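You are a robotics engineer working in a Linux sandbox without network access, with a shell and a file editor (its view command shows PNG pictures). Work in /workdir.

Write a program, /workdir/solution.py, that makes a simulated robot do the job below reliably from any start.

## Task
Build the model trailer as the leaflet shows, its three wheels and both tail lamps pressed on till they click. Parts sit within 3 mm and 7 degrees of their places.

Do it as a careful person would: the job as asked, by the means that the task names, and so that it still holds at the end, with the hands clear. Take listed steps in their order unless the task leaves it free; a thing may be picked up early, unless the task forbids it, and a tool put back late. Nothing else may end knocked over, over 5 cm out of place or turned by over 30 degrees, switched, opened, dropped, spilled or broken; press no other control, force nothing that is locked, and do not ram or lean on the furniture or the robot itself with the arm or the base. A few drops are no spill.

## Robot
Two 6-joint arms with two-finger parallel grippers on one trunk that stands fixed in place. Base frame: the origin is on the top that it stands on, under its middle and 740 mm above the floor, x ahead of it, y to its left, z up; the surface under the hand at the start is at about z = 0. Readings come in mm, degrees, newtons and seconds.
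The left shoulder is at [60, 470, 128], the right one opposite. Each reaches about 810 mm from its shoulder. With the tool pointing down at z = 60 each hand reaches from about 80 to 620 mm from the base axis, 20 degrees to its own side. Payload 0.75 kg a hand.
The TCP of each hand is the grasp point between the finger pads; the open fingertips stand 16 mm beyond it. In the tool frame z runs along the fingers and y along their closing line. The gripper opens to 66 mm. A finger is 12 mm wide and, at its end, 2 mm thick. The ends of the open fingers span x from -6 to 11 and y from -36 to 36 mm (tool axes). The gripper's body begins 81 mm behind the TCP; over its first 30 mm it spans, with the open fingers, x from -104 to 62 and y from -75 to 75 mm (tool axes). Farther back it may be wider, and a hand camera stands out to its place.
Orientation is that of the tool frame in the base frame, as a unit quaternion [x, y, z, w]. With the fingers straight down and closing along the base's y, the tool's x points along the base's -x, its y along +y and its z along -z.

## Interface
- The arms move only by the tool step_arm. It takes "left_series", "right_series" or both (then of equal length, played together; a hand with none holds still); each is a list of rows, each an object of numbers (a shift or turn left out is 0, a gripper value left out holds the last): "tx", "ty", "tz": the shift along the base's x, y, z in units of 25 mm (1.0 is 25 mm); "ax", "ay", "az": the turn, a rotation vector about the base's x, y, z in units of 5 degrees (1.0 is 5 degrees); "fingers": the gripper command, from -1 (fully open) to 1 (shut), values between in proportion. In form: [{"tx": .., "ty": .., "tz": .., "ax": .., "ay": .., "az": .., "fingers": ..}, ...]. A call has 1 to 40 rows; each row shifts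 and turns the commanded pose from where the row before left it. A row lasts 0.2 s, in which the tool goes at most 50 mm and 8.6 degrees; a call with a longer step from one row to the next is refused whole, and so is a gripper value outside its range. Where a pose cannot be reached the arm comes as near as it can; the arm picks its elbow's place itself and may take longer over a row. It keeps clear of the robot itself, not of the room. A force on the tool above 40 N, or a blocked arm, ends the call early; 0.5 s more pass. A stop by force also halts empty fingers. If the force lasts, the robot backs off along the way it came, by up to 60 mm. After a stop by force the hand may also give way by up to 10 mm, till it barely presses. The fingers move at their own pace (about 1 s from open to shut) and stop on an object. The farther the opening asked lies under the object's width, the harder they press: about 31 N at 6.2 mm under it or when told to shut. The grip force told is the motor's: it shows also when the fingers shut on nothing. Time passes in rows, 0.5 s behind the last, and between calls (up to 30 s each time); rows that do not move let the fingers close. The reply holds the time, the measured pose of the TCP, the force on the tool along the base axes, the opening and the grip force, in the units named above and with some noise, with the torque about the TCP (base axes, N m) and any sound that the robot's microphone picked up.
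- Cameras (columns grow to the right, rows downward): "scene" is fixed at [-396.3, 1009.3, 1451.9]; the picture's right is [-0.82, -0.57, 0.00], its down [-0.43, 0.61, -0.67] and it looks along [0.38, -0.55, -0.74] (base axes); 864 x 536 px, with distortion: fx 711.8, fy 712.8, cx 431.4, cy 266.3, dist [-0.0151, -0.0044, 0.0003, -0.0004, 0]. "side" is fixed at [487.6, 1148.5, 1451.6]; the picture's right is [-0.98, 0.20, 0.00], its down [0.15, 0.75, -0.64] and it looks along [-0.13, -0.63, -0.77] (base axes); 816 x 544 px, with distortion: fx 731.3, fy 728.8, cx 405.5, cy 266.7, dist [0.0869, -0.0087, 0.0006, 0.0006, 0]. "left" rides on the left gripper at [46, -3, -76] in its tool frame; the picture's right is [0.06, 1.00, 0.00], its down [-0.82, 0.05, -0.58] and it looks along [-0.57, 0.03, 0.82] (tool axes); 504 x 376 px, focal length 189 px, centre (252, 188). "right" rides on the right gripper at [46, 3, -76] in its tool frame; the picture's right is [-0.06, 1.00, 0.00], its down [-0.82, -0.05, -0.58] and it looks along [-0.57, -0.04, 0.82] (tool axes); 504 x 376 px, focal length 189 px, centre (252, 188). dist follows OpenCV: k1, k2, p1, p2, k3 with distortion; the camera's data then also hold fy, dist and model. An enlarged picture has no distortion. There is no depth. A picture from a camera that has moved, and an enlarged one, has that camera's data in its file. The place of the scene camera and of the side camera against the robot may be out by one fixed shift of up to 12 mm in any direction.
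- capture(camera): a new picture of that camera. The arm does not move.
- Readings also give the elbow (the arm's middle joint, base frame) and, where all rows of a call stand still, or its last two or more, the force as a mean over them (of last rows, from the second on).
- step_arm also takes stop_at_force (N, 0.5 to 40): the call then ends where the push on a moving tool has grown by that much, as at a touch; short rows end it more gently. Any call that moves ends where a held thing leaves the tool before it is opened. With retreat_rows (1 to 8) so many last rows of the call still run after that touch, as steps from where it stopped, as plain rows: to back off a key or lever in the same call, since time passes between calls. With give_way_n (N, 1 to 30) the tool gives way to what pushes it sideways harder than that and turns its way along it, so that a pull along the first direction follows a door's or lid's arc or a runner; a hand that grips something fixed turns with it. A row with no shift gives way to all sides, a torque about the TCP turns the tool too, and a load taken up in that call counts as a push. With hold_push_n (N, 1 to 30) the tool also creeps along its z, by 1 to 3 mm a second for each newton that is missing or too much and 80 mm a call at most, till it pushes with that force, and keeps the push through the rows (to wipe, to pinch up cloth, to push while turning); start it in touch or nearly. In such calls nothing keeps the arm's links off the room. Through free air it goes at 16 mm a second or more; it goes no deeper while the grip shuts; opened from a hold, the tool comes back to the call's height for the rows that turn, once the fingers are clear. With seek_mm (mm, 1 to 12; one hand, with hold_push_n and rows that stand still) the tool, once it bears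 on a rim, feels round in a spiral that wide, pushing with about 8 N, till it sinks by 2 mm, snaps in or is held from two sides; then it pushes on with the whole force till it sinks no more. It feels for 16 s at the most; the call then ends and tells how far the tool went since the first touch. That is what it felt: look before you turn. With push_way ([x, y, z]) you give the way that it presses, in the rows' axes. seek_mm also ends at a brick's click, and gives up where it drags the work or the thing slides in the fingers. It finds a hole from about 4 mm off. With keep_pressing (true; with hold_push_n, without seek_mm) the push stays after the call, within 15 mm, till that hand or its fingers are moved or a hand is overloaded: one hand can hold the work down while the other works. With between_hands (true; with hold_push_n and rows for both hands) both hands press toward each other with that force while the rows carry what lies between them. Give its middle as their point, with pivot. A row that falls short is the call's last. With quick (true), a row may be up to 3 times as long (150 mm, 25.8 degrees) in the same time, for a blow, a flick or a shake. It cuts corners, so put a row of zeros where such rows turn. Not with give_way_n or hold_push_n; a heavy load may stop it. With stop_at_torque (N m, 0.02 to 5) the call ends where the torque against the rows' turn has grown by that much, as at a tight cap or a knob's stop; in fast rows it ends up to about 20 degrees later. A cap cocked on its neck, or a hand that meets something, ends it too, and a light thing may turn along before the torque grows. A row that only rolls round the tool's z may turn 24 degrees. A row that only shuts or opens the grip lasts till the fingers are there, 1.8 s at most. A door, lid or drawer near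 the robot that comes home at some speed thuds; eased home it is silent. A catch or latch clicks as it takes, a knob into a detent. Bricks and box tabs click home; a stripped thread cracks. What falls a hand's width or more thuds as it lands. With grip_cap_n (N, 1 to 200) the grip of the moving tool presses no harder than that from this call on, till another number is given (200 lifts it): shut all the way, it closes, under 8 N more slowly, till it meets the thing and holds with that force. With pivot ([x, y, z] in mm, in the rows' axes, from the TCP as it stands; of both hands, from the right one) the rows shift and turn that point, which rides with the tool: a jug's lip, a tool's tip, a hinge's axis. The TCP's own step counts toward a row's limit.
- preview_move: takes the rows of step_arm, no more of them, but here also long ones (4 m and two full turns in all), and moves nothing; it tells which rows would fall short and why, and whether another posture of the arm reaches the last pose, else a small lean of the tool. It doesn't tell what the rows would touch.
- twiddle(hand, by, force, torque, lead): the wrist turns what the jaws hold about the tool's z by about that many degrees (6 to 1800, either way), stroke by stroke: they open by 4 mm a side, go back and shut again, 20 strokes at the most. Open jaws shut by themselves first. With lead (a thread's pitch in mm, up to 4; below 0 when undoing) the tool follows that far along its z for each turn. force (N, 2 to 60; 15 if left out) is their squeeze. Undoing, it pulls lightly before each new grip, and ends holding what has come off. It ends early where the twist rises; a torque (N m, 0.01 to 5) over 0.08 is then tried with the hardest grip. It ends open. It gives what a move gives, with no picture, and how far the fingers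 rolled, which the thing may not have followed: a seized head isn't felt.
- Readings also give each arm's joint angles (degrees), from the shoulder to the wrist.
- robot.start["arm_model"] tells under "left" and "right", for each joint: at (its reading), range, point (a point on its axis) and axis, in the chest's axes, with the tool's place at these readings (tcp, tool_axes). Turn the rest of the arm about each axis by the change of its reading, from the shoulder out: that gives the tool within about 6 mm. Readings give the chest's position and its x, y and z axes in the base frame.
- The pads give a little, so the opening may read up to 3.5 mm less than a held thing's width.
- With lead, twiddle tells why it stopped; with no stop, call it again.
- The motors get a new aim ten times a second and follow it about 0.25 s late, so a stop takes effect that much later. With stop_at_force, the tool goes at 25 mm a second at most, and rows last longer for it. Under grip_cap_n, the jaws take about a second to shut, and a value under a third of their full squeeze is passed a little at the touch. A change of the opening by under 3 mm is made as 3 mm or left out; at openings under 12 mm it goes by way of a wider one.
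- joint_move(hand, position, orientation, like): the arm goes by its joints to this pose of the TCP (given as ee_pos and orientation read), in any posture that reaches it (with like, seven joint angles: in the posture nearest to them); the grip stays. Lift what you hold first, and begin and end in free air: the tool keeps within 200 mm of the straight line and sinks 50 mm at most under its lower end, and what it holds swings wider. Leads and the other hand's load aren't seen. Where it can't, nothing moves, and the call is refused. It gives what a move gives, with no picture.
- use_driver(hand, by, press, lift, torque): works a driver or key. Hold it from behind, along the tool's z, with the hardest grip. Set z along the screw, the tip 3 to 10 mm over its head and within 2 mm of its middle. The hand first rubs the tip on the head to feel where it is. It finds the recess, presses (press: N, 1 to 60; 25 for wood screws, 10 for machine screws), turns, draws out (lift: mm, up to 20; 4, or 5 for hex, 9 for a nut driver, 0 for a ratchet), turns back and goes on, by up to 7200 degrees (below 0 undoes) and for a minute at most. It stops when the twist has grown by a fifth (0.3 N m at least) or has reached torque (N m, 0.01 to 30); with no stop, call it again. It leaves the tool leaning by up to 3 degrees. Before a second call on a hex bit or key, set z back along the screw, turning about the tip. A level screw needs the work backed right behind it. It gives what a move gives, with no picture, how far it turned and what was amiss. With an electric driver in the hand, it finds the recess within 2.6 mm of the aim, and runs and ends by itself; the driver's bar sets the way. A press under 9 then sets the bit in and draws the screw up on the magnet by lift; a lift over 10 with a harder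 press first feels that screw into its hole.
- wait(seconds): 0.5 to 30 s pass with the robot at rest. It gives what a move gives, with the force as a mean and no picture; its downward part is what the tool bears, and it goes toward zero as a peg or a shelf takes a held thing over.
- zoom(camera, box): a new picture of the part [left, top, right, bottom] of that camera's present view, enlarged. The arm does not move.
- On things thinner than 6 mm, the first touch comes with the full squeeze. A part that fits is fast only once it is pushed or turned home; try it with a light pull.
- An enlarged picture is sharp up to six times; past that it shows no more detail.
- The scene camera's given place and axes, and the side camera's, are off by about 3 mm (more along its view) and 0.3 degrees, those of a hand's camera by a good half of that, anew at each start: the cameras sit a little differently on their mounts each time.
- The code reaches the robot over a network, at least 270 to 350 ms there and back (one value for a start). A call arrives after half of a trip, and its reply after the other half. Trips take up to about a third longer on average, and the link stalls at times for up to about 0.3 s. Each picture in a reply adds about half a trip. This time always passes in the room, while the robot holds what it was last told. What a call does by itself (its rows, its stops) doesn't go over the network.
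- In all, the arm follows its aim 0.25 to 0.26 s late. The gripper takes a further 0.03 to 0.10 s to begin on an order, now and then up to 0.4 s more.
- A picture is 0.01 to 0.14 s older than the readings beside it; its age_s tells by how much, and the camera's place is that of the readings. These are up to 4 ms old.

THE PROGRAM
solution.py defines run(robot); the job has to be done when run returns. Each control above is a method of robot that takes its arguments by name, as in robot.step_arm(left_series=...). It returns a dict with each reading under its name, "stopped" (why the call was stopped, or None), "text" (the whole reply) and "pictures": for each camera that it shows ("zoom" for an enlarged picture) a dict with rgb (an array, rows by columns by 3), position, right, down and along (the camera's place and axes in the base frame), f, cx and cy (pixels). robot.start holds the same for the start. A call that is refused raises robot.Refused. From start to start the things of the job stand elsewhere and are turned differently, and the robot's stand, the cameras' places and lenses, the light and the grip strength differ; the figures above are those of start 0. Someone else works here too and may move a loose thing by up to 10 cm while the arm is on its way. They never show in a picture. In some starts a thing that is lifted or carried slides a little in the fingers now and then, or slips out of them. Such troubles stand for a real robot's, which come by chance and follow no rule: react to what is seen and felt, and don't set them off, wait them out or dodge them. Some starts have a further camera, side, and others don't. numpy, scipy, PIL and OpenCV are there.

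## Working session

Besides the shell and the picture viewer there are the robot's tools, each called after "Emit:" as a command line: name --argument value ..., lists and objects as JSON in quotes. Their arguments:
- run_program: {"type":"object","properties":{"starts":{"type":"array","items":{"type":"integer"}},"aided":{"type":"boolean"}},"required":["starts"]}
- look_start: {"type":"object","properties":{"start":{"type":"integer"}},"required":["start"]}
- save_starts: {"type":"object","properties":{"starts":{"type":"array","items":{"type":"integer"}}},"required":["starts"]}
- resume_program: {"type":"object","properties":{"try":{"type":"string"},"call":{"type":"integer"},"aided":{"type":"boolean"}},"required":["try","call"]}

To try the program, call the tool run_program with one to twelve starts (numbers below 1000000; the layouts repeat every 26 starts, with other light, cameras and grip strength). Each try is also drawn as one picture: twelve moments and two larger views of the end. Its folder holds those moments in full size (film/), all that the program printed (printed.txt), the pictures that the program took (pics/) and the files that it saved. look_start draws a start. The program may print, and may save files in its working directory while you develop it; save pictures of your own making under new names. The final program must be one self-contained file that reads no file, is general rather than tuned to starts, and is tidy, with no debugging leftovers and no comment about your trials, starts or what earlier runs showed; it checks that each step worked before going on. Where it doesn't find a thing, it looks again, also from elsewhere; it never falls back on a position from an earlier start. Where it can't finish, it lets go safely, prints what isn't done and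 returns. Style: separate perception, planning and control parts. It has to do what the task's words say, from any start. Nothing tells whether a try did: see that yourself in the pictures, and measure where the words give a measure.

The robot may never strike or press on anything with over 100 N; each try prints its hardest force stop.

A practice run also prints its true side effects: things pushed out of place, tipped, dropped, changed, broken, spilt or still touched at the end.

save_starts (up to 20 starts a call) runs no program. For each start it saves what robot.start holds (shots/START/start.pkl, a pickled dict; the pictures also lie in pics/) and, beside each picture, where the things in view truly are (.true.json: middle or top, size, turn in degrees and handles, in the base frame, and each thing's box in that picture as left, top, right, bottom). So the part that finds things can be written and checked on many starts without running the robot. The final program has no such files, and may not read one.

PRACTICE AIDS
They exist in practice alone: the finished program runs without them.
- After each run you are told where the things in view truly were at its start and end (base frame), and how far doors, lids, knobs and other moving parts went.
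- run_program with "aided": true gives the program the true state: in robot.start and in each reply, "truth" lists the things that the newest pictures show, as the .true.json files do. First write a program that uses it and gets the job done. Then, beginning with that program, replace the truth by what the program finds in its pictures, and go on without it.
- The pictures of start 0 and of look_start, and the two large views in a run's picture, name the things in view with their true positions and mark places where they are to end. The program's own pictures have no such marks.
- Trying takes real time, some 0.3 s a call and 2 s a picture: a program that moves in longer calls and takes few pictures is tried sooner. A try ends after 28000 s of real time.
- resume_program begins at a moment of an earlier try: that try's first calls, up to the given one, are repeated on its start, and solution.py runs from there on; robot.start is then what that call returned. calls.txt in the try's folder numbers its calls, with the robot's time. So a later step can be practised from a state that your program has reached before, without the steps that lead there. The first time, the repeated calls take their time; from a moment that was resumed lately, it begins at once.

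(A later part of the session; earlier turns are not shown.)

```bash
cd /workdir; cat src/50_handling.py
```

```text
# =============================================================================
# Control: the moves of the hands
# =============================================================================

WORK_SPOT = np.array([290., 0., DECK])
# Views of the chassis (bearing, slant, distance, roll) that work all joints of an arm.
CALIBRATION_VIEWS = [(0, 42, 370, 0), (0, 25, 250, 0), (0, 15, 250, 90), (0, 5, 250, 155),
                     (35, 45, 290, 0), (0, 52, 270, 0), (-35, 45, 290, 0), (0, 15, 250, -90)]
# Views of the table (radius and azimuth from the shoulder, slant), the likeliest first.
SURVEY_VIEWS = [(190, 48, 0), (310, 35, 10), (210, -10, 0), (390, 25, 36), (420, 22, 12), (400, 58, 20),
                (320, 80, 25), (500, 30, 30), (500, 70, 30), (450, 0, 30), (200, 30, 20)]


def go(arm, goal, gap=None, floor=115.):
    arm.follow(route(arm, goal, floor, [arm.held.points] if arm.held else []), gap)


def park(arm):
    goal = shift(300, 400 * arm.side, 220) @ DOWN
    if norm(difference(arm.tool, goal)) > 20:
        go(arm, goal)


def watch(arm, point, *coming):
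    """Lets an empty hand look at a point, out of the way of the other hand and of the poses that it will come to."""
    goal = lookout(arm, point, [arm.other.tool, *coming])
    if norm(difference(arm.tool, goal)) > 8:
        go(arm, goal, OPEN, 100)


def measure_fingers(arm):
    views = []
    for gap in (20., OPEN):
        arm.grip(gap)
        views.append((look(arm, apply(arm.tool, finger_points(OPEN, (0, 10)))), gap))
    return arm.calibration.fit_fingers(views)


def sight_chassis(scene, arm):
    """Fits of the chassis from the calibration views of one arm."""
    sightings = []
    loose = certainty(20, 5)
    for bearing, slant, distance, roll in CALIBRATION_VIEWS:
        middle = WORK_SPOT if scene.chassis is None else apply(scene.chassis, (-30, 0, DECK))
        goal = within_reach(arm, viewpoint(arm, middle, bearing * arm.side, slant, distance, roll * arm.side))
        if leeway(arm.shoulder, arm.joints(goal)) < 0 or elbow_room(arm, goal) < 25:
            continue
        go(arm, goal, OPEN)
        if scene.chassis is None:
            view = look(arm, middle + grid(220, 110))
            fit = search_chassis(scene.trailer, view, middle, 160, range(0, 360, 4), loose)
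        else:
            view = look(arm, scene.chassis_points(), 5)
            fit = fit_shape(scene.trailer, scene.chassis, [view], loose, 6)
            if fit.support < 0.75:
                centre = apply(scene.chassis, CHASSIS_MIDDLE)
                fit = search_chassis(scene.trailer, view, centre, 130, yaw_of(scene.chassis) + np.arange(-60, 61, 3), loose)
        fit = fit_shape(scene.trailer, fit.T, [view], loose, 1.5)
        trace("sight", arm.name, fit.support, fit.count, view=view, items=[(scene.trailer, fit.T)])
        if fit.support > 0.72 and fit.count > 100:
            sightings.append((arm.calibration, arm.q, view, fit))
            scene.chassis = calibrate(sightings, level(fit.T))[0]
    if sightings:
        arm.cast = complex(np.mean([view.grey() for _, _, view, _ in sightings]))
    return sightings


def calibrate_arms(scene):
    """Learns the errors of both arms from views of their own fingers and of the chassis."""
    sightings = []
    for arm in scene.arms:
        park(arm.other)
        park(arm)
        if not measure_fingers(arm):
            watch(arm, WORK_SPOT)
            measure_fingers(arm)
        trace("fingers", arm.calibration.camera_shift)
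        seen = sight_chassis(scene, arm)
        if len(seen) < 3:
            raise Trouble("the chassis was not seen")
        sightings += seen
    scene.chassis, misfits = calibrate(sightings, scene.chassis)
    trace("calibrated", misfits.round(), scene.chassis[:2, 3], yaw_of(scene.chassis))
    if (misfits > 8).sum() > 1:
        raise Trouble("the views of the chassis do not agree")


def find_stand(scene):
    arm = scene.rig.right
    park(arm.other)
    go(arm, viewpoint(arm, (500, -10, 0), 0, 42, 340, offset=15), OPEN)
    stand = stand_foot(look(arm, lattice((430, 620), (-110, 90), (0,)))) - 5
    scene.rig.room, scene.work_pose = room_shape(stand), work_pose(stand)


def survey(scene, kinds=KINDS):
    """Looks over the table with both hands, first where parts were lost, till none of these kinds is missing."""
    views = [(arm, place * (1, 1, 0), slant) for place in scene.last_places[::-1] for slant in (5, 35)
             for arm in sorted(scene.arms, key=lambda a: norm(a.shoulder - place))]
    views += [(arm, apply(shift(*arm.shoulder[:2]) @ rot_z(-azimuth * arm.side), radius * X), slant)
              for radius, azimuth, slant in SURVEY_VIEWS for arm in scene.arms[::-1]]
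    for arm, target, slant in views:
        if not any(missing_parts(scene)[kind] for kind in kinds):
            scene.last_places = []
            return
        if norm(arm.other.tool[:2, 3] - target[:2]) < 350:
            park(arm.other)
        goal = vantage(arm, target, slant, 330)
        if goal is not None:
            go(arm, goal, OPEN)
            around = apply(pose(goal[:3, :3], target), lattice((-110, 110), (-200, 200), (0,)))
            scene.spot(arm, around, missing_parts(scene))


def bring_chassis(scene):
    """Lifts the chassis a little and sets it down in its working pose."""
    for _ in range(4):
        off = difference(scene.chassis, scene.work_pose)
        if norm(off[:2]) < 10 and abs(off[5]) < 5:
            return
        found = plan_chassis_move(scene, scene.work_pose)
        if not found:
            return
        arm, grasp, poses = found
        trace("bring", arm.name, grasp.width, grasp.T[:3, 2], len(poses), poses[-1][:3, 3], yaw_of(poses[-1]))
        park(arm.other)
        planned = scene.chassis
        go(arm, planned @ grasp.T @ shift(z=-60), OPEN)
        arm.renew_aim()
        seen = scene.track_chassis(arm)
        if norm(difference(planned, scene.chassis)) > 8:
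            continue
        arm.grip(pick_opening(grasp))
        arm.line(seen @ grasp.T @ shift(z=-15))
        arm.line(shift(z=-1) @ seen @ grasp.T, step=4)
        arm.grip(0)
        trace("gripped chassis", arm.gap, difference(seen @ grasp.T, arm.tool))
        if abs(arm.gap - grasp.width + 1) < 3:
            hold = inv(scene.chassis) @ arm.tool
            arm.line(poses[0] @ hold, step=3)
            arm.follow([arm.joints(T @ hold) for T in poses[1:]])
            trace("carried", arm.gap, arm.force)
            arm.line(level(poses[-1], -1) @ hold, step=2)
            scene.chassis = level(poses[-1])
        arm.grip(pick_opening(grasp))
        arm.line(arm.tool @ shift(z=-60))
        arm.grip(OPEN)
        scene.track_chassis(arm)


def pick(scene, plan):
    part, arm, grasp = plan.part, plan.arm, plan.grasp

    def refit(*earlier):
        view = scene.refit(arm, part, earlier)
        if norm(difference(plan.source @ grasp.T, part.T @ grasp.T)) > 18:
            raise Trouble(f"the {part.kind.name} lies otherwise than it seemed")
        return view

    part.T = plan.source
    go(arm, side_view(scene, arm, part, grasp), OPEN)
    aside = refit()
    arm.line(part.T @ grasp.T @ shift(z=-40), gap=pick_opening(grasp))
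    arm.renew_aim()
    refit(aside)
    goal = part.T @ grasp.T
    arm.line(goal @ shift(z=-22), goal, step=5)
    miss = difference(arm.tool, goal)
    if norm(miss[:3]) > 1:
        arm.inch(arm.tool[:3, 3], miss)
    before = arm.tool
    arm.grip(0)
    trace("gripped", arm.gap, grasp.width, "miss", miss[:3], difference(before, goal)[:3], "moved", difference(before, arm.tool)[:3])
    if not -4 < arm.gap - grasp.width < 1.5:
        raise Trouble(f"the grip missed the {part.kind.name}")
    arm.held = Part(part.kind, grasp.centred(inv(arm.tool) @ part.T), grasp)
    scene.loose.remove(part)
    arm.line(shift(z=25) @ arm.tool, step=5)


def held_pose(arm, chassis):
    """The held part's pose in the chassis frame."""
    return inv(chassis) @ arm.tool @ arm.held.T


def seat_pose(arm, seat, chassis, out):
    """The tool's pose at which its part is so far out of its seat."""
    return chassis @ seat.nearest(held_pose(arm, chassis)) @ shift(z=out) @ inv(arm.held.T)


def nose_of(arm):
    """The pose of the held part's leading end."""
    return arm.tool @ arm.held.T @ shift(z=arm.held.kind.nose[0, 2])


def miss_of(arm, seat, chassis):
    """The step across a seat that takes the held part's nose to its mouth, and the gap along it."""
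    axis, nose = (chassis @ seat.T)[:3, 2], nose_of(arm)
    miss = difference(nose, seat_pose(arm, seat, chassis, seat.depth) @ inv(arm.tool) @ nose)
    gap = -miss[:3] @ axis
    return miss + np.pad(gap * axis, (0, 3)), gap


def approach(scene, arm, seat, chassis):
    """Brings the held part onto the axis of its seat, and along that to just before the mouth."""
    if way_to_seat(scene, arm, seat) is None:
        raise Trouble(f"the {seat.name} has slid in the fingers")
    gap = 7 if seat.sideways else max(7, miss_of(arm, seat, chassis)[1] - 3)
    chassis = shift(z=1.5 * seat.sideways) @ chassis
    arm.line(*(within_reach(arm, seat_pose(arm, seat, chassis, seat.depth + out)) for out in (gap, 7, 2.5)), step=3)


def line_up(scene, arm, seat):
    """Centres the held part on the mouth of its seat; gives the chassis."""
    for count in range(4):
        chassis = scene.gauge(arm, seat)
        axis, (miss, gap) = (chassis @ seat.T)[:3, 2], miss_of(arm, seat, chassis)
        error = norm(miss[:3]) + abs(miss[3:] @ axis) * RAD * seat.kind.radius
        trace("align", miss, "gap", gap, "error", error)
        if error > 5 or norm(miss[3:]) > min(5, 2.5 / seat.kind.radius / RAD):
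            approach(scene, arm, seat, chassis)
        elif error < 0.7 + 0.2 * count or count == 3:
            break
        else:
            arm.inch(nose_of(arm)[:3, 3], 0.85 * (miss + np.pad((np.clip(gap, 1, 4) - gap) * axis, (0, 3))))
    return chassis


def wiggle(arm, seat, chassis, travel, width, drift=0., rows=24):
    """Steps into a seat that circle ever wider, and at last close in again. An arm that bears down
    on something creeps outward, so they drift toward the shoulder. At a seat in the side they swing
    level and drift downward instead, which keeps the chassis from sliding away."""
    mouth, share = chassis @ seat.T, np.linspace(0, 1, rows + 1)
    size, phase = np.interp(share, (0, 0.1, 0.8, 1), (0, 0.5, 1, 0)), np.arange(rows + 1) * 2 * np.pi / 5
    twist = 0 if seat.kind.round else min(2, 0.6 * width / seat.kind.radius / RAD)
    path = np.stack([width * size * np.cos(phase), width * size * np.sin(phase) * (not seat.sideways), -travel * share,
                     0 * size, 0 * size, twist * size * np.sin(0.7 * phase)], 1) @ np.kron(np.eye(2), mouth[:3, :3].T)
    path[:, :3] += np.outer(drift * share, -2 * Z if seat.sideways else unit((arm.shoulder - mouth[:3, 3]) * (1, 1, 0)))
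    return np.diff(path, axis=0)


def enter(scene, arm, seat):
    """Lines the held part up with the mouth of its seat and wiggles it in a little way; gives the chassis."""
    chassis = scene.gauge(arm, seat)
    for width in (1.2, 1.5, 1.8):
        approach(scene, arm, seat, chassis)
        chassis = line_up(scene, arm, seat)
        for again in range(3):
            miss, gap = miss_of(arm, seat, chassis)
            if not again:
                miss[:3] -= gap * (chassis @ seat.T)[:3, 2]
            elif norm(miss[3:]) > (3.3 if seat.sideways else 6):
                break
            travel, drift = (min(seat.depth, 7), 0.7) if not again else (4, 0.5) if seat.sideways else (1.5, 0)
            arm.inch(nose_of(arm)[:3, 3], miss / 2, miss / 2, *wiggle(arm, seat, chassis, travel, width, drift))
            chassis = scene.gauge(arm, seat)
            trace("ENTER", seat.name, round(10 * width - 12) + again, "sunk", -miss_of(arm, seat, chassis)[1], scene.note[2])
            if seat.has_entered(held_pose(arm, chassis)):
                return chassis
        arm.relax()
    arm.line(seat_pose(arm, seat, chassis, seat.depth + 7), step=3)
    raise Trouble(f"the {seat.name} would not go in")


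def slide_home(scene, arm, seat, chassis):
    """Pushes the part that has entered its seat down till it sits or clicks; gives the chassis."""
    clicks = arm.rig.clicks
    arm.line(seat_pose(arm, seat, chassis, 0), step=3)
    for force in (10, 18, 26, 33) if seat.click else (2, 5):
        arm.play(arm.pushing(seat_pose(arm, seat, chassis, 0), np.outer((0.5, 0.7, 0.85, 1, 1), -force * Z)))
        trace("push", force, arm.force, arm.gap)
        chassis = scene.gauge(arm, seat, entered=not seat.click)
        if arm.rig.clicks > clicks if seat.click else seat.offset(held_pose(arm, chassis))[2] < 1:
            break
    arm.relax()
    if not seat.has_entered(held_pose(arm, chassis)) and arm.rig.clicks == clicks:
        raise Trouble(f"the {seat.name} has missed its seat")
    return chassis


def let_go(arm):
    """Opens the fingers a little, draws them off and opens them wide."""
    gap = drop_opening(arm.held.grasp) if arm.held else arm.gap + 5
    arm.held = None
    arm.grip(gap)
    arm.line(within_reach(arm, arm.tool @ shift(z=-42)), step=5)
    arm.grip(OPEN)


def set_down(scene, arm, target):
    """Sets the held part on the table at this pose."""
    goal = target @ inv(arm.held.T)
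    park(arm.other)
    go(arm, shift(z=25) @ goal)
    arm.line(shift(z=-1.5) @ goal, step=3)
    scene.loose.append(Part(arm.held.kind, target))
    let_go(arm)


def hover(scene, arm, seat):
    """Carries the held part to above its seat, even if the chassis is moved meanwhile."""
    held = arm.held
    for _ in range(3):
        planned, target = scene.chassis, way_to_seat(scene, arm, seat)
        if target is None:
            break
        mouth = target @ shift(z=seat.depth + 7 - seat.short)
        lift = np.clip(TRAILER_TOP + 7 - apply(mouth, held.kind.points)[:, 2].min(), 10, 55)
        above, seated = within_reach(arm, shift(z=lift) @ mouth @ inv(held.T)), target @ inv(held.T)
        watch(arm.other, target[:3, 3] + 15 * Z, above, seated, seated @ shift(z=-42))
        go(arm, above)
        arm.renew_aim()
        arm.outlook, arm.other.outlook = np.eye(4), scene.track_chassis(arm.other) @ inv(scene.chassis)
        if norm(difference(planned, scene.chassis)) < 8:
            return
    raise Trouble(f"the hand cannot bring the {seat.name} to its place")


def check_click(scene, arm, seat, heard=False):
    """Inspects a part that was pressed. A click may go unheard, and two may sound as one, so the depth counts too."""
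    scene.inspect(arm, seat)
    if heard or seat.offset(scene.mounted[seat])[2] < seat.click:
        scene.clicked.add(seat)


def put_on(scene, arm, seat):
    hover(scene, arm, seat)
    clicks = arm.rig.clicks
    chassis = enter(scene, arm, seat)
    if seat.sideways:
        arm.inch(nose_of(arm)[:3, 3], *wiggle(arm, seat, chassis, seat.offset(held_pose(arm, chassis))[2] - 2, 0.5, rows=8))
    else:
        chassis = slide_home(scene, arm, seat, chassis)
    scene.mount(seat, held_pose(arm, chassis))
    let_go(arm)
    if seat.click and not seat.sideways:
        check_click(scene, arm, seat, arm.rig.clicks > clicks)
    else:
        scene.inspect(arm, seat)


def press_down(scene, seat):
    """Presses on the top of a part with shut fingertips."""
    top = scene.mounted[seat] @ shift(z=seat.kind.points[:, 2].max())
    ways = [(ease(arm, T, (4, 6), scene.obstacles(T[:3, 3]), 0, []), arm, inv(scene.chassis) @ T)
            for arm in scene.arms for yaw in range(0, 360, 90)
            for T in [scene.chassis @ shift(*top[:3, 3]) @ rot_z(yaw) @ DOWN @ shift(-PINCH[0], 0, -TIP - 5)]]
    _, arm, above = max(ways, key=lambda way: way[0])
    watch(arm.other, apply(scene.chassis, top[:3, 3]), scene.chassis @ above, shift(z=40) @ scene.chassis @ above)
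    go(arm, shift(z=40) @ scene.chassis @ above, OPEN)
    arm.renew_aim()
    planned, chassis = scene.chassis, scene.track_chassis(arm)
    if norm(difference(planned, chassis)) > 15:
        raise Trouble("the chassis was moved")
    arm.grip(30 if seat.kind is WHEEL else 4)
    arm.line(shift(z=10) @ chassis @ above, chassis @ above, step=5)
    clicks = arm.rig.clicks
    for force in (12, 20, 28):
        arm.play(arm.pushing(shift(z=-6) @ chassis @ above, np.outer((0.3, 0.5, 0.7, 0.85, 1, 1), -force * Z)))
        trace("press", force, arm.force, difference(chassis @ above, arm.tool), view=look(arm.other, apply(arm.tool, PINCH), 30))
        if arm.rig.clicks > clicks:
            break
    arm.relax()
    arm.line(shift(z=40) @ chassis @ above, step=5)
    arm.grip(OPEN)
    check_click(scene, arm, seat, arm.rig.clicks > clicks)
    if seat not in scene.clicked:
        raise Trouble(f"the {seat.name} did not click")


def thumb_pose(point, way, slant):
    """The tool pose whose fingertips touch a point, leaning so far toward a level way."""
    return shift(*point) @ rot_z(np.arctan2(way[1], way[0]) / RAD) @ rot_y(-slant) @ DOWN @ shift(2, 0, -TIP)


def press_wheels(scene):
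    """Presses the two side wheels on between the hands."""
    rig = scene.rig
    seats, goals, ways = {}, {}, {}
    for arm in scene.arms:
        seat = seats[arm] = max(LEAFLET[0], key=lambda s: (scene.chassis @ s.T)[1, 3] * arm.side)
        wheel = scene.chassis @ scene.mounted[seat]
        ways[arm] = -(scene.chassis @ seat.T)[:3, 2]
        go(arm, thumb_pose(apply(wheel, 25 * Z), ways[arm], 32), 34)
        arm.renew_aim()
    for arm in scene.arms:
        goals[arm] = thumb_pose(apply(scene.locate(arm, seats[arm]), 10 * Z), ways[arm], 32)
        arm.line(shift(*-2 * ways[arm]) @ goals[arm], step=3)
    last, clicks = 0, rig.clicks
    for force in (8, 16, 21, 25, 29, 34):
        rig.step({arm: arm.rows(arm.pushing(goals[arm], np.outer(np.linspace(last, force, 6)[1:], ways[arm] - 0.06 * Z)))
                  for arm in scene.arms})
        last = force
        trace("squeeze", force, *[x for arm in scene.arms for x in (arm.force, difference(goals[arm], arm.tool)[:3])], rig.clicks)
        if rig.clicks - clicks >= (2 if force < 29 else 1):
            break
    rig.step({arm: arm.rows(arm.pushing(goals[arm], np.outer(np.linspace(last, -3, 6)[1:], ways[arm]))) for arm in scene.arms})
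    for arm in scene.arms:
        arm.line(shift(*-25 * ways[arm]) @ goals[arm], step=5)
    for arm in scene.arms:
        watch(arm, apply(scene.chassis, DECK * Z))
    for arm in scene.arms:
        arm.outlook = scene.track_chassis(arm) @ inv(scene.chassis)
    for arm in scene.arms:
        check_click(scene, arm, seats[arm], rig.clicks - clicks > 1)
    if not scene.clicked.issuperset(seats.values()):
        raise Trouble("a side wheel did not click")
```

```bash
cd /workdir; cat src/60_job.py src/30_eyes.py
```

```text
# =============================================================================
# The job
# =============================================================================

# How often a step of the leaflet may go wrong.
PATIENCE = 8


def fit_part(scene, seats):
    """Takes a loose part to one of these seats, or else moves one so that this can be done."""
    def supplied():
        return [seat for seat in seats if any(part.kind is seat.kind for part in scene.loose)]

    if not supplied():
        survey(scene, [seats[0].kind])
    if not supplied():
        raise Trouble(f"no {seats[0].kind.name} was found")
    plan, seat = plan_move(scene, supplied())
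    trace("=== plan", plan.part.kind.name, seat and seat.name, plan.arm.name, plan.score, plan.grasp.width, plan.grasp.T[:3, 2], plan.arm.joints(plan.target @ plan.grasp.T).round())
    if plan.part.middle[1] * plan.arm.side < 150 or plan.arm.other.tool[1, 3] * plan.arm.side > -100:
        park(plan.arm.other)
    pick(scene, plan)
    if seat:
        put_on(scene, plan.arm, seat)
    else:
        set_down(scene, plan.arm, plan.target)


def free_hands(scene):
    """Draws both hands off whatever they touch, and notes a part that has slipped out."""
    for arm in scene.arms:
        arm.relax()
        if arm.held and arm.gap < arm.held.grasp.width / 3:
            scene.last_places.append(arm.tool[:3, 3])
            arm.held = None
        if not arm.held and arm.tool[2, 3] < 130:
            let_go(arm)
    for arm in sorted(scene.arms, key=lambda a: bool(a.held)):
        park(arm)


def recover(scene):
    """Brings the hands clear after a step went wrong, and finds the chassis again."""
    free_hands(scene)
    arm = min(scene.arms, key=lambda a: bool(a.held))
    go(arm, viewpoint(arm, apply(scene.chassis, CHASSIS_MIDDLE), 0, 35, 330), OPEN)
    scene.track_chassis(arm)
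    park(arm)


def put_away(scene, arm):
    """Sets down what a hand holds, the right way up if it can."""
    ways = [way_to_put(scene, arm, arm.held, arm.held.grasp, T) for T in resting_poses(scene, arm, arm.held)]
    set_down(scene, arm, max(ways, key=lambda way: way[0])[1])


def advance(scene, seats, failures):
    """Does the next thing that this step of the leaflet needs."""
    empty = [seat for seat in seats if seat not in scene.mounted]
    askew = [seat for seat in seats if seat in scene.mounted and not seat.holds(scene.mounted[seat], 7 * seat.sideways)]
    holder = next((arm for arm in scene.arms if arm.held), None)
    if holder:
        suitable = [seat for seat in empty if seat.kind is holder.held.kind and way_to_seat(scene, holder, seat) is not None]
        if suitable and failures % 2:
            put_on(scene, holder, suitable[0])
        else:
            put_away(scene, holder)
    elif askew:
        scene.loose.append(Part(askew[0].kind, scene.chassis @ scene.mounted[askew[0]]))
        scene.mount(askew[0], None)
    elif empty:
        off = difference(scene.chassis, scene.work_pose)
        if norm(off[:2]) > 30 or abs(off[5]) > 12 or failures > 1:
            bring_chassis(scene)
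        fit_part(scene, empty)
    elif seats[0].sideways:
        press_wheels(scene)
    else:
        press_down(scene, next(seat for seat in seats if not is_done(scene, seat)))


def is_done(scene, seat):
    return seat in scene.mounted and seat.holds(scene.mounted[seat]) and (seat in scene.clicked or not seat.click)


def do_step(scene, seats):
    """Works at one step of the leaflet till it is done, or has gone wrong too often."""
    failures, shaken = 0, False
    for _ in range(4 * PATIENCE):
        try:
            if shaken:
                recover(scene)
            shaken = False
            if all(is_done(scene, seat) for seat in seats):
                return
            advance(scene, seats, failures)
        except Trouble as trouble:
            trace("TROUBLE", trouble)
            failures, shaken = failures + 1, True
            if failures >= PATIENCE:
                raise
    raise Trouble(f"the {seats[0].kind.name} would not sit in its place")


def prepare(scene):
    """Gets to know the arms, the room and the parts."""
    for step in (calibrate_arms, find_stand, survey):
        for tries_left in (2, 1, 0):
            try:
                step(scene)
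                break
            except Trouble:
                if not tries_left:
                    raise


def stand_clear(scene):
    """Sets down whatever is still held, and takes both hands away."""
    with contextlib.suppress(Trouble):
        free_hands(scene)
    for arm in scene.arms:
        with contextlib.suppress(Trouble):
            if arm.held:
                put_away(scene, arm)
            park(arm)


def run(robot):
    scene = Scene(Rig(robot))
    try:
        prepare(scene)
        for seats in LEAFLET:
            do_step(scene, seats)
    except Trouble as trouble:
        print(f"Giving up: {trouble}.")
    stand_clear(scene)
    undone = [seat.name for seat in SEATS if not is_done(scene, seat)]
    print(f"Not done: {', '.join(undone)}." if undone else "The trailer is built.")
# =============================================================================
# Perception: keeping track of the chassis and the parts with the hand cameras
# =============================================================================

class Trouble(Exception):
    """A step did not work out as it should."""


class Part:
    """A part with its pose: on the table, or in the tool frame while it is held."""

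    def __init__(self, kind, T, grasp=None):
        self.kind, self.T, self.grasp = kind, T, grasp

    @property
    def middle(self):
        return apply(self.T, self.kind.middle)

    @property
    def points(self):
        return apply(self.T, self.kind.points[::len(self.kind.points) // 60 + 1])


def hand_screens(tool, gap, margin):
    """The parts of a hand that may stand between a camera and a thing."""
    return [(FINGERS[side], tool @ shift(0, side * gap / 2), margin) for side in FINGERS] + [(HAND, tool, 2)]


def look(arm, points, margin=0., screens=()):
    """An enlarged picture of the hand camera that holds these points and a margin (mm) round them."""
    camera = arm.lens.moved(arm.tool @ arm.calibration.mount)
    size = np.array([camera.width, camera.height], float)
    around = np.reshape(points, (-1, 1, 3)) + margin * grid(1, 1, camera.T[:3, :2].T)
    pixels = np.clip(camera.project(around.reshape(-1, 3)), 0, size)
    half = size * np.clip(((np.ptp(pixels, axis=0) + 12) / size).max(), 1 / 6, 1) / 2
    middle = np.clip((pixels.min(0) + pixels.max(0)) / 2, half, size - half)
    box = np.round(np.concatenate([middle - half, middle + half])).tolist()
    view = View(arm.rig.call("zoom", camera=arm.name, box=box)["pictures"]["zoom"], arm.cast)
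    hands = hand_screens(arm.tool, arm.gap + 2.6, 0.6) + hand_screens(arm.other.tool, arm.other.gap, 1.2)
    return view.moved(arm.tool @ arm.calibration.mount, hands + list(screens))


def fit_guided(seat, T, views):
    """Fits a part near T, in the chassis frame, as one that can only slide along its seat."""
    start = seat.nearest(T) @ shift(z=seat.offset(T)[2])
    return fit_shape(seat.kind.shape, start, views, certainty((0.3, 0.3, 2), 0.3, seat.T), 2.5)


ON_TABLE = certainty((20, 20, 2), (0.4, 0.4, 10))
TABLE_CELLS = lattice(range(70, 500, 10), range(-320, 321, 10), (0,))
TABLE_GREY = (-180, 180), (0, 0.2), (45, 300)


class Scene:
    """What is known of the things on the table: the trailer as built so far, and the loose parts."""

    def __init__(self, rig):
        self.rig, self.arms = rig, rig.arms
        self.chassis = self.work_pose = None
        self.trailer = CHASSIS
        self.mounted, self.clicked = {}, set()
        self.loose, self.last_places = [], []
        self.bareness = np.zeros(len(TABLE_CELLS))

    def mount(self, seat, T):
        """Notes a part as sitting at T in the chassis frame, or with None as gone from its seat."""
        self.mounted = {s: U for s, U in {**self.mounted, seat: T}.items() if U is not None}
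        self.trailer = Shape().add(CHASSIS)
        for s, U in self.mounted.items():
            self.trailer.add(s.kind.shape, s.nearest(U) if s.holds(U) else U, s.kind is RACK)

    def obstacles(self, near, but=None):
        parts = [(p.kind.shape, p.T) for p in self.loose if p is not but and norm(p.middle - near) < 130 + p.kind.radius]
        return parts + [(self.trailer, self.chassis)]

    def screens(self, near, but=None):
        return [(shape, T, 0.5) for shape, T in self.obstacles(near, but)] + self.held_screens()

    def held_screens(self):
        return [(arm.held.kind.shape, arm.tool @ arm.held.T, 1.5) for arm in self.arms if arm.held]

    def chassis_points(self):
        return apply(self.chassis, CHASSIS.surface()[::20])

    def track_chassis(self, arm):
        """Finds the chassis anew in a picture of this arm."""
        view = look(arm, self.chassis_points(), 5, self.held_screens())
        fit = fit_shape(self.trailer, self.chassis, [view], ON_TABLE, 6)
        centre, yaw = apply(self.chassis, CHASSIS_MIDDLE), yaw_of(self.chassis)
        for reach, swing in ((25, 9), (130, 60)):
            if fit.support < 0.74:
                if reach > 50:
                    view = look(arm, centre + grid(220, 110), 0, self.held_screens())
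                found = search_chassis(self.trailer, view, centre, reach, yaw + np.arange(-swing, swing + 1, 3), ON_TABLE)
                fit = max(fit, found, key=lambda f: f.score)
        trace("track", arm.name, fit.support, fit.count, difference(self.chassis, fit.T), view=view, items=[(self.trailer, fit.T)])
        if fit.support < 0.62 or fit.count < 60:
            raise Trouble("the chassis was not seen")
        self.chassis = level(fit.T)
        return fit.T

    def spot(self, arm, points, wanted):
        """Adds the loose parts that this arm's camera shows round these points, up to so many of each kind."""
        def known():
            return [(p.kind.shape, p.T, 0.5) for p in self.loose] + [(self.trailer, self.chassis, 0.), (arm.rig.room, np.eye(4), 0.)]

        view = look(arm, points, 0, known())
        free = open_pixels(view)
        for kind, count in wanted.items():
            for place, lie in (blob_places if kind.shape.telltale else outline_places)(kind, view, free) if count else ():
                if not count or any(p.kind.shape.clearance(apply(inv(p.T), [place]))[0] < 3 for p in self.loose):
                    continue
                close = look(arm, place, 1.15 * kind.radius + 10, known())
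                fit = identify(kind, close, place, lie)
                good = convincing(kind, fit, close) and arm.rig.room.clearance(apply(fit.T, kind.points)).min() > -15
                trace("found" if good else "nofind", kind.name, fit.support, apply(fit.T, kind.middle), fit.T[2, :3], view=close, items=[(kind.shape, fit.T)])
                if good:
                    self.loose.append(Part(kind, fit.T))
                    count -= 1
        trace("survey", arm.name, view=view)
        pixels = view.project(TABLE_CELLS)[None]
        seen = view.shows(pixels) * sample(open_pixels(view.moved(view.T, view.screens + known())), pixels)
        self.bareness += (seen * (2 * sample(view.mask(TABLE_GREY), pixels) - 1))[0]

    def refit(self, arm, part, earlier=()):
        """Fits a part anew from close by, along with earlier views; one that is not there is forgotten."""
        view = look(arm, part.points, 8, self.screens(part.middle, part))
        shape, close_by = part.kind.shape, certainty((3, 3, 0.1), (0.1, 0.1, 3))
        fit = fit_resting(part.kind, part.T, [*earlier, view], 6)
        if earlier:
            fit = fit_shape(shape, fit.T, [view], close_by, 2)
        if norm(fit.T[:3, 3] - part.T[:3, 3]) > 5:
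            fit = fit_shape(shape, part.T, [view], close_by, 3).unless(fit)
        for lie in (part.T, None):
            if fit.support < 0.72:
                fit = fit.unless(identify(part.kind, view, part.middle, lie))
        trace("refit", part.kind.name, fit.support, difference(part.T, fit.T), "bottom", apply(fit.T, part.kind.points)[:, 2].min(), view=view, items=[(part.kind.shape, fit.T)])
        if fit.support < 0.5:
            self.loose.remove(part)
            self.last_places.append(part.middle)
            raise Trouble(f"the {part.kind.name} is not where it was seen")
        part.T = part.kind.nearest(fit.T, part.T)
        return view

    def locate(self, arm, seat):
        """The pose of the part in a seat as this arm sees it, without a view of the chassis."""
        T = self.chassis @ self.mounted[seat]
        view = look(arm, apply(T, seat.kind.points), 8, [(CHASSIS, self.chassis, 0.)])
        fit = fit_shape(seat.kind.shape, T, [view], certainty(3, 0.5), 5)
        trace("locate", seat.name, fit.support, difference(T, fit.T), view=view, items=[(seat.kind.shape, fit.T)])
        if fit.support < 0.5:
            raise Trouble(f"the {seat.name} is not where it was left")
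        return fit.T

    def register(self, arm, seat, points, screens):
        """A close picture of these points, with its camera placed in the chassis frame."""
        around = apply(self.chassis, seat.T[:3, 3] * (0.7, 0.4, 0) + grid(80, 80) + DECK * Z)
        views = [look(arm, around, 10), look(arm, points, 8)]
        steps = np.pad(grid(9, 6), ((0, 0), (0, 3)))
        fit = seek_shape(self.trailer, arm.outlook @ self.chassis, views, ON_TABLE, steps, 0.76, screens)
        if fit.support < 0.55:
            trace("register failed", arm.name, fit.support, fit.count, views=views, items=[(self.trailer, fit.T)])
            raise Trouble("the chassis was not seen")
        to_chassis = inv(fit.T)
        hands = [(shape, to_chassis @ T, grow) for shape, T, grow in views[1].screens]
        view = views[1].moved(to_chassis @ views[1].T, hands + [(self.trailer, np.eye(4), 0.)])
        view.doubt = 0.3
        return view, fit

    def stereo(self, arm, seat, points, screens):
        """Views of these points from both hands in the chassis frame, and the chassis as this arm sees it."""
        (far, by_other), (near, by_own) = (self.register(a, seat, points, screens) for a in (arm.other, arm))
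        self.note = (np.array([by_other.support, by_own.support]), "moved", difference(arm.other.outlook @ self.chassis, by_other.T)[[0, 1, 5]], "cams", difference(by_other.T, by_own.T)[[0, 1, 2, 5]])
        self.chassis = level(by_own.T)
        arm.outlook, arm.other.outlook = by_own.T @ inv(self.chassis), by_other.T @ inv(self.chassis)
        return [far, near], by_own.T

    def gauge(self, arm, seat, entered=False):
        """Measures how the arm holds its part, near or in its seat; gives the chassis as this arm sees it."""
        held = arm.held
        points = np.vstack([apply(arm.tool, held.points), apply(self.chassis, seat.T[:3, 3])])
        views, chassis = self.stereo(arm, seat, points, self.held_screens())
        tool = inv(chassis) @ arm.tool
        pinch = apply(tool @ held.T, held.grasp.point)
        slips = [difference(tool @ held.T, shift(*pinch + way) @ turn(angle * tool[:3, 1]) @ shift(*-pinch) @ tool @ held.T)
                 for angle in (0, -12, 12, -28, 28) for way in grid(7, 7, (tool[:3, 0], tool[:3, 2]))]
        prior = certainty((3, 1, 3), (0.8, 5, 0.8), tool)
        fit = seek_shape(held.kind.shape, tool @ held.T, views, prior, slips, 0.72)
        if entered:
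            fit = fit_guided(seat, tool @ held.T, views).unless(fit, 0.12)
        trace("gauge", fit.support, "off", seat.offset(fit.T), "inhand", difference(held.T, inv(tool) @ fit.T), *self.note,
              views=views, items=[(self.trailer, np.eye(4)), (held.kind.shape, fit.T)], dump=(tool, held.T))
        if fit.support < 0.45:
            raise Trouble(f"the {held.kind.name} was not seen in the fingers")
        held.T = held.kind.nearest(inv(tool) @ fit.T, held.T)
        held.grasp = held.grasp.slid(held.T)
        return chassis

    def inspect(self, arm, seat):
        """Measures how the part in a seat sits; one that is not there is forgotten."""
        shape, T = seat.kind.shape, self.mounted[seat]
        self.mount(seat, None)
        try:
            views, _ = self.stereo(arm, seat, apply(self.chassis @ T, seat.kind.points), [(shape, self.chassis @ T, 1.5)])
        finally:
            self.mount(seat, T)
        fit = fit_guided(seat, T, views)
        free = seek_shape(shape, T, views, certainty(3, 3), np.pad(grid(5, 5, (X, Y, Z)), ((0, 0), (0, 3))), 0.74)
        trace("inspect", seat.name, fit.support, "off", seat.offset(fit.T), free.support, seat.offset(free.T), self.note[0], views=views, items=[(self.trailer, np.eye(4)), (seat.kind.shape, fit.T)])
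        fit = fit.unless(free)
        self.mount(seat, fit.T if fit.support > 0.45 else None)
        if seat not in self.mounted:
            self.last_places.append(apply(self.chassis, T[:3, 3]))
            raise Trouble(f"the {seat.name} is not in its place")
```

```bash
cd /workdir; cat src/28_detect.py src/14_parts.py
```

```text
# =============================================================================
# Perception: telling the parts in a picture
# =============================================================================

# The heights of the table, of a tray and of the battens on it.
LEVELS = (0., 6., 14.)


def open_pixels(view):
    """1 where none of the view's screens shows."""
    pixels = np.stack(np.meshgrid(np.arange(2, view.width, 4), np.arange(2, view.height, 4)), -1)
    ends = view.on_level(pixels.reshape(-1, 2), 0)
    free = np.ones(len(ends), bool)
    for shape, T, grow in view.screens:
        free[free] = ~shape.hides(apply(inv(T), view.T[:3, 3]), apply(inv(T), ends[free]), grow + 1)
    return cv2.resize(free.reshape(pixels.shape[:2]).astype(np.uint8), (view.width, view.height))


def blob_places(kind, view, free):
    """The places of the patches that have a part's telltale colour and about its size."""
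    mask = cv2.morphologyEx(view.mask(kind.shape.telltale).astype(np.uint8) & free, cv2.MORPH_CLOSE, None)
    _, _, stats, centres = cv2.connectedComponentsWithStats(cv2.morphologyEx(mask, cv2.MORPH_OPEN, np.ones((5, 5))))
    places = []
    for (_, _, width, height, area), centre in zip(stats[1:], centres[1:]):
        place = view.on_level(centre, 4 + apply(kind.rests[0], kind.middle)[2])
        size = kind.radius * view.scale(place)
        if 0.15 < area / size ** 2 < 6 and size / 2 < max(width, height) < 4.5 * size:
            places.append((area, place))
    return [(place, None) for _, place in sorted(places, key=lambda p: -p[0])[:6]]


def outline_places(kind, view, free, most=3, cell=1.5):
    """The places and lies at which the picture, seen from straight above, has a part's outline."""
    corners = view.on_level([(0, 0), (view.width, 0), (0, view.height), (view.width, view.height)], 0)[:, :2]
    lo, hi = np.maximum(corners.min(0), (0, -620)), np.minimum(corners.max(0), (620, 620))
    cells = np.stack(np.meshgrid(*(np.arange(a, b, cell) for a, b in zip(lo, hi)), 0), -1)[:, :, 0]
    pad = int(kind.radius / cell) + 2
    found = []
    for rest in kind.rests:
        rest = shift(*-apply(rest, kind.middle)[:2]) @ rest
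        rows, points, out, _ = kind.shape.outline(apply(inv(rest), 1e4 * Z))
        points, out, weights = apply(rest, points), out @ rest[:3, :3].T, kind.shape.edges[rows, 14]
        keep = (np.arange(len(rows)) % (len(rows) // 120 + 1) == 0) | (weights > 1)
        height = LEVELS[1] + np.median(points[:, 2])
        pixels = view.project(cells + height * Z)
        maps = edge_maps(sample(view.smooth, pixels), 1.5)[0] * view.shows(pixels) * sample(free, pixels)
        maps = np.pad(maps, ((0, 0), (pad, pad), (pad, pad)))
        best, yaws = np.zeros((2, *cells.shape[:2]), np.float32)
        for yaw in np.arange(0, 180, 2.):
            R = rot_z(yaw)[:2, :3]
            total = np.zeros_like(best)
            for (x, y), k, w in zip(np.round(points[keep] @ R.T / cell).astype(int) + pad,
                                    direction_bins(out[keep] @ R.T), weights[keep] / weights[keep].sum()):
                total += np.float32(w) * maps[k, y:y + best.shape[0], x:x + best.shape[1]]
            yaws[total > best] = yaw
            best = np.maximum(best, total)
        best *= sample(cv2.dilate(view.mask(kind.shape.colour), None), pixels)
        peaks = (best == cv2.dilate(best, np.ones((25, 25), np.uint8))) & (best > 0.08)
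        found += [(best[y, x], cells[y, x] + height * Z, rot_z(yaws[y, x]) @ rest) for y, x in np.argwhere(peaks)]
    return [(place, lie) for _, place, lie in sorted(found, key=lambda f: -f[0])[:most]]


def lying_flat(kind, T):
    """T, turned about the part's middle into the nearest way of resting."""
    ups = [T[:3, :3] @ S[:3, :3] @ rest[2, :3] for rest in kind.rests for S in kind.symmetries]
    middle = apply(T, kind.middle)
    return shift(*middle) @ aligning(max(ups, key=lambda up: up[2]), Z) @ shift(*-middle) @ T


def evidence(shape, T, views):
    """How many more of a shape's edges are found at this pose than are missed."""
    total = 0.
    for outline in (Outline(shape, T, view) for view in views):
        if len(outline.places):
            outline.measure(T, 5)
            total += (outline.match(T, 1.5)[1] - 0.6)[outline.tints != DARKER].sum()
    return total


def fit_resting(kind, start, views, reach):
    """Fits a part that lies on the table or a tray, or that leans on something. One view
    tells the height only roughly, so that it is taken to be one of the levels."""
    def bottom(T):
        return apply(T, kind.points)[:, 2].min()

    def at_height(T, height):
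        sight = apply(T, kind.middle) - views[0].T[:3, 3]
        return shift(*sight * (height - bottom(T)) / sight[2]) @ T

    rough = fit_shape(kind.shape, start, views[:1], certainty((20, 20, 3), (1, 1, 20)), reach)
    fits = []
    for height in LEVELS if bottom(start) < 30 else [bottom(start)]:
        flat = at_height(lying_flat(kind, rough.T), height)
        fit = fit_shape(kind.shape, flat, views, certainty((20, 20, 0.4 if len(views) == 1 else 3), (0.1, 0.1, 20)), 2.5)
        fits.append((fit.support - 0.002 * abs(height - bottom(start)), fit))
    best = max(fits, key=lambda f: f[0])[1]
    leaning = fit_shape(kind.shape, at_height(rough.T, bottom(best.T)), views, certainty((20, 20, 3), (6, 6, 20)), 3)
    if leaning.support > best.support + 0.08:
        best = leaning
    if kind in (WHEEL, LAMP):
        over = best.T @ (shift(z=15.2) if kind is LAMP else np.eye(4)) @ rot_x(180)
        best.T = max((best.T, over), key=lambda T: evidence(kind.shape, T, views) + 3 * T[2, 2] + 5 * min(0, bottom(T) + 3))
    best.T = at_height(best.T, max(-1, bottom(best.T)))
    return best


def identify(kind, view, place, lie=None, reach=12.):
    """The best fit of a part whose middle is near a place, lying about so or else in any way."""
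    step = min(20, 4 / kind.radius / RAD)
    if lie is None:
        lies = [rot_z(yaw) @ rest for rest in kind.rests
                for yaw in np.arange(0, 360 if abs(rest[2, 2]) < 0.95 else 1 if kind.round else 180, step)]
    else:
        lies = [rot_z(yaw) @ lie for yaw in step * np.arange(-1, 1.1, 0.5)]
    poses = []
    for T in lies:
        middle = apply(T, kind.middle)
        height = LEVELS[1] + middle[2] - apply(T, kind.points)[:, 2].min()
        sight = place - view.T[:3, 3]
        spot = place + (sight * (height - place[2]) / sight[2] if lie is None else 0)
        poses.append(shift(*(spot - middle)[:2], height - middle[2]) @ T)
    found = search_shape(kind.shape, poses, view, grid(reach, 2), max(1.5, 2 * view.scale(place)), best=40, most=120)
    starts = []
    for _, T in found:
        if len(starts) < 6 and all(norm(difference(T, U)[3:]) > 2.5 * step for U in starts):
            starts.append(T)
    rough = [fit_shape(kind.shape, T, [view], certainty((20, 20, 4), (2, 2, 20)), 5) for T in starts]
    fits = [fit_resting(kind, f.T, [view], 2) for f in sorted(rough, key=lambda f: -f.score)[:2]]
    return max(fits, key=lambda f: f.score, default=Fit(poses[0]))


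def both_ends_found(fit):
    """Whether the edges at both ends along x were found, as they are not for a short board on a long one."""
    outline = fit.outlines[0]
    trust = outline.match(fit.T, 1.)[1]
    length = outline.shape.edges[:, 0].max() - 0.3
    return all(trust[end].sum() > 0.45 * end.sum() + 1 for end in (outline.places[:, 0] > length, outline.places[:, 0] < -length))


def convincing(kind, fit, view):
    """Whether most of the part is in view, and most of that was found."""
    whole = copy.copy(view)
    whole.screens, whole.centre, whole.width, whole.height = [], view.centre + FAR, 2 * FAR, 2 * FAR
    return (fit.support > 0.7 and fit.count > 0.55 * len(Outline(kind.shape, fit.T, whole).places)
            and (kind not in BOARDS or both_ends_found(fit)))


def stand_foot(view, nearest=430, farthest=620):
    """The x of the first long edge across the table, which is the foot of the leaflet's stand."""
    xs, ys = np.arange(nearest, farthest, 2.), np.arange(-110, 91, 4.)
    strengths = []
    for slope in np.arange(-0.12, 0.13, 0.02):
        cells = np.stack(np.broadcast_arrays(xs[:, None] + slope * ys, ys, 0.), -1)
        before, after = (view.project(cells + step * X) for step in (-2, 2))
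        change = np.abs(np.log((sample(view.tones, after)[..., 0] + 8) / (sample(view.tones, before)[..., 0] + 8)))
        strengths.append(np.median(change * view.shows(before) * view.shows(after), axis=1))
    trace("stand", xs[np.argmax(np.max(strengths, 0) > 0.2)], np.max(strengths, 0)[:80].reshape(-1, 4).max(1), view=view)
    return xs[np.argmax(np.max(strengths, 0) > 0.2)]


def search_chassis(trailer, view, centre, reach, yaws, prior):
    """The best fit of the chassis, with its middle within reach of centre, at one of these yaws."""
    poses = [shift(*centre[:2]) @ rot_z(yaw) @ shift(*-CHASSIS_MIDDLE[:2]) for yaw in yaws]
    scale = view.f / norm(view.T[:3, 3] - (*centre[:2], DECK))
    found = search_shape(trailer, poses, view, grid(reach, 5), max(1.5, 3.5 * scale), best=6)
    return max((fit_shape(trailer, T, [view], prior, 6) for _, T in found), key=lambda f: f.score, default=Fit(poses[0]))


# =============================================================================
# The loose parts. Each frame lies in the middle of the underside; a wheel's lies
# in the middle of the tyre, with the stub pointing down.
# =============================================================================

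def rounded(length, width, height, rounding, seam=None):
    s = Shape(1.2, smooth=True)
    lo, hi = np.array([-length / 2, -width / 2, 0]), np.array([length / 2, width / 2, height])
    s.box_edges(lo, hi, rounding)
    s.block(lo + 0.25 * rounding, hi - 0.25 * rounding)
    for T in (np.eye(4), rot_z(180)) if seam else ():
        s.line((hi[0], lo[1] + rounding, seam), (hi[0], hi[1] - rounding, seam), X, X, kind=GROOVE, T=T, weight=0.5)
        s.line((lo[0] + rounding, hi[1], seam), (hi[0] - rounding, hi[1], seam), Y, Y, kind=GROOVE, T=T, weight=0.5)
    return s


def wheel_shape():
    s = Shape(1.5, smooth=True, clarity=0.8)
    s.tint = DARKER
    s.rod(26, -8.5, 8.5)
    for face in (1, -1):
        s.ring(26, face * 8.8, face, 1, 0.1, weight=0.5)
        for T in map(rot_z, range(0, 360, 45)):
            s.block((17, -8, 0), (20, 8, 9.9), T @ rot_x(90 - 90 * face))
            s.line((18, -7.5, face * 10.1), (18, 7.5, face * 10.1), unit((1, 0, 4 * face)), unit((-1, 0, 4 * face)), T=T, weight=0.5)
    s.tint = LIGHTER
    s.ring(13.25, 9.4, kind=PAINT, weight=1.5)
    s.ring(13, -8.4, -1, kind=PAINT, weight=1.5)
    s.tint = STEEL
    s.rod(2.1, -21, -12, weight=0.5)
    s.ring(2.1, -21, -1, 1, 0.5, weight=0.5)
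    return s


def mudguard_shape():
    s = Shape(1.5, clarity=0.88)
    s.box((-18, -12, 14), (18, 12, 18), 0.1, "-x +x")
    top, foot = np.array([18, 0, 18]), np.array([32.3, 0, 4])
    slope = unit(foot - top)
    for M in mirrors(sy=(1,)):
        s.box((32.3, -12, 0), (46, 12, 4), 0.2, "-x", M)
        s.ring(2.95, 4, 1, -1, 0.1, T=M @ shift(39))
        s.box((0, -12, -4), (norm(foot - top), 12, 0), 0.1, "-x +x",
              M @ pose(np.array([slope, Y, np.cross(slope, Y)]).T, top))
        s.line(top - 12 * Y, top + 12 * Y, Z, np.cross(slope, Y), T=M)
    return s


def lamp_shape():
    s = Shape(1.2, smooth=True)
    s.box_edges((-5.9, -8.9, 0), (5.9, 8.9, 10), 1.2, "+z")
    s.box_edges((-6.2, -9, 10), (6.2, 9, 15.2), 2.4, "-z")
    s.block((-5.6, -8.6, 0.4), (5.6, 8.6, 14.5))
    for T in (np.eye(4), rot_z(180)):
        s.line((5.8, -7, 9.9), (5.8, 7, 9.9), X, X, kind=GROOVE, T=T, weight=0.5)
        s.line((-4, 8.6, 9.9), (4, 8.6, 9.9), Y, Y, kind=GROOVE, T=T, weight=0.5)
        s.line((2.4, -4.4, 0), (2.4, 4.4, 0), -Z, -Z, kind=PAINT, T=T)
        s.line((-2.4, 4.4, 0), (2.4, 4.4, 0), -Z, -Z, kind=PAINT, T=T)
    return s


def can_shape():
    s = rounded(14, 29, 34.4, 3)
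    s.clarity = 0.88
    s.box((-1.3, -8.7, 37.4), (1.3, 8.7, 39.5), 0.7, weight=0.5)
    return s


def bottle_shape():
    s = Shape(1.2, smooth=True, clarity=0.82)
    s.rod(10, 0, 25)
    s.drum(7, 0, 31)
    s.ring(10, 33, 1, 1, 8.6)
    s.tint = ANY
    s.ring(10, 0, -1, 1, 1, weight=0.5)
    s.rod(2.9, 33, 37)
    s.ring(2.9, 38, 1, 1, 0.3)
    return s


def rack_shape():
    s = Shape(2.5, clarity=0.85)
    for M in mirrors():
        s.box((-6, -6, 0), (6, 6, 8), 0.7, "-x -y", M @ shift(75, 43))
        s.ring(3, 8, 1, -1, 0.2, T=M @ shift(75, 43))
        s.box((29, 25.5, 8), (39, 29, 13), 0.5, "", M, 0.5)
        s.box((35.5, 10, 8), (39, 20, 13), 0.5, "", M, 0.5)
    for y in (-43, 43):
        s.box((-69, y - 5, 0), (69, y + 5, 8), 0.8, "-x +x")
    for x in (-75, -34, 0, 34, 75):
        s.box((x - 5, -38, 0), (x + 5, 38, 8), 0.8, "-y +y")
    return s


def board_shape(length):
    s = Shape(1.5)
    s.box((-length / 2, -2, 0), (length / 2, 2, 32), 0.8)
    s.edges[np.abs(s.edges[:, 4]) > 0.9, 14] = 5
    s.edges[np.abs(s.edges[:, 5]) > 0.9, 14] = 2
    return s


def tent_shape():
    s = rounded(70, 50, 20.4, 3.8)
    s.tint = ANY
    for x in (-19.05, -16.85, 16.85, 19.05):
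        s.line((x, -8, 20.4), (x, 8, 20.4), Z, Z, kind=PAINT, weight=2)
    return s


class Kind:
    """A sort of part. Its colour holds the ranges of hue, saturation and brightness; its telltale
    is the share of these that nothing round it has. A grip is a point between the fingertips, the
    closing axis and the width there. The part stays put with one of its ups pointing upward."""

    def __init__(self, name, shape, colour, grips, ups=(Z,), turns=2, telltale=True):
        self.name, self.shape, self.grips = name, shape, grips
        shape.colour, shape.telltale = colour, colour if telltale is True else telltale
        self.symmetries = [rot_z(360 * k / turns) for k in range(turns)]
        self.round = shape.round = turns > 2
        self.points = shape.surface()
        self.nose = self.points[self.points[:, 2] < self.points[:, 2].min() + 0.5]
        self.middle = (self.points.min(0) + self.points.max(0)) / 2
        self.radius = np.linalg.norm(self.points - self.middle, axis=1).max()
        self.rests = [shift(z=-(self.points @ up).min()) @ aligning(up, Z) for up in ups]

    def nearest(self, T, other):
        """The pose that looks like T and is turned least from another."""
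        if self.round:
            return pose((aligning(other[:3, 2], T[:3, 2]) @ other)[:3, :3], T[:3, 3])
        return min((T @ S for S in self.symmetries), key=lambda U: norm(difference(U, other)[3:]))


WOOD, PLANKS = ((24, 44), (0.42, 0.9), (25, 300)), ((27, 41), (0.59, 0.85), (25, 300))
WHEEL = Kind("wheel", wheel_shape(), ((-180, 180), (0, 0.22), (0, 70)),
             [((0, 0, 0), Y, 52.4), ((18, 0, 0), Z, 20)], (X, -Z, unit((0.45, 0, 1))), 24)
MUDGUARD = Kind("mudguard", mudguard_shape(), ((60, 130), (0.12, 0.9), (15, 300)),
                [((0, 0, 16), Y, 24), ((38, 0, 2), Y, 24), ((39, 6, 2), Z, 4), ((39, -6, 2), Z, 4)], (Z, Y, -Z))
LAMP = Kind("tail lamp", lamp_shape(), ((10, 48), (0.4, 9), (15, 300)),
            [((0, 0, 10.5), Y, 18), ((1.5, 0, 10.5), Y, 18), ((2.8, 0, 10.5), Y, 18), ((0, 0, 8), X, 12), ((0, 4, 9), X, 12)],
            (Z, X, Y, -Z), telltale=((20, 45), (0.75, 9), (15, 300)))
CHEST = Kind("tool chest", rounded(44, 28, 24, 1.6, 18.3), ((45, 65), (0.7, 9), (15, 300)),
             [((0, 0, 15), Y, 28), ((0, 0, 15), X, 44)], (Z, Y, X))
CAN = Kind("jerry can", can_shape(), ((-20, 18), (0.4, 9), (15, 300)),
           [((0, 0, 25), Y, 29), ((2, 0, 25), Y, 29), ((0, 0, 25), X, 14)], (Z, X, Y))
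BOTTLE = Kind("gas bottle", bottle_shape(), ((-180, -60), (0.1, 9), (15, 300)), [((0, 0, 20), Y, 20)], (Z, X), 24,
              ((-170, -100), (0.3, 9), (15, 300)))
BOARD_GRIPS = [((0, 0, 22), Y, 4), ((30, 3.8, 16), Z, 32), ((-30, 3.8, 16), Z, 32)]
LONG_BOARD = Kind("long board", board_shape(139), WOOD, BOARD_GRIPS, (Z, Y), telltale=PLANKS)
SHORT_BOARD = Kind("short board", board_shape(75), WOOD, BOARD_GRIPS, (Z, Y), telltale=PLANKS)
RACK = Kind("roof rack", rack_shape(), ((-180, 180), (0, 0.2), (40, 300)), [((0, 0, 5), X, 10), ((0, 0, 6), X, 10)], telltale=None)
TENT = Kind("tent case", tent_shape(), ((28, 60), (0.15, 0.5), (35, 300)), [((0, 0, 12), Y, 50)], telltale=None)
BOARDS = (LONG_BOARD, SHORT_BOARD)
KINDS = (WHEEL, MUDGUARD, LAMP, CHEST, CAN, BOTTLE, RACK, TENT, *BOARDS)
```

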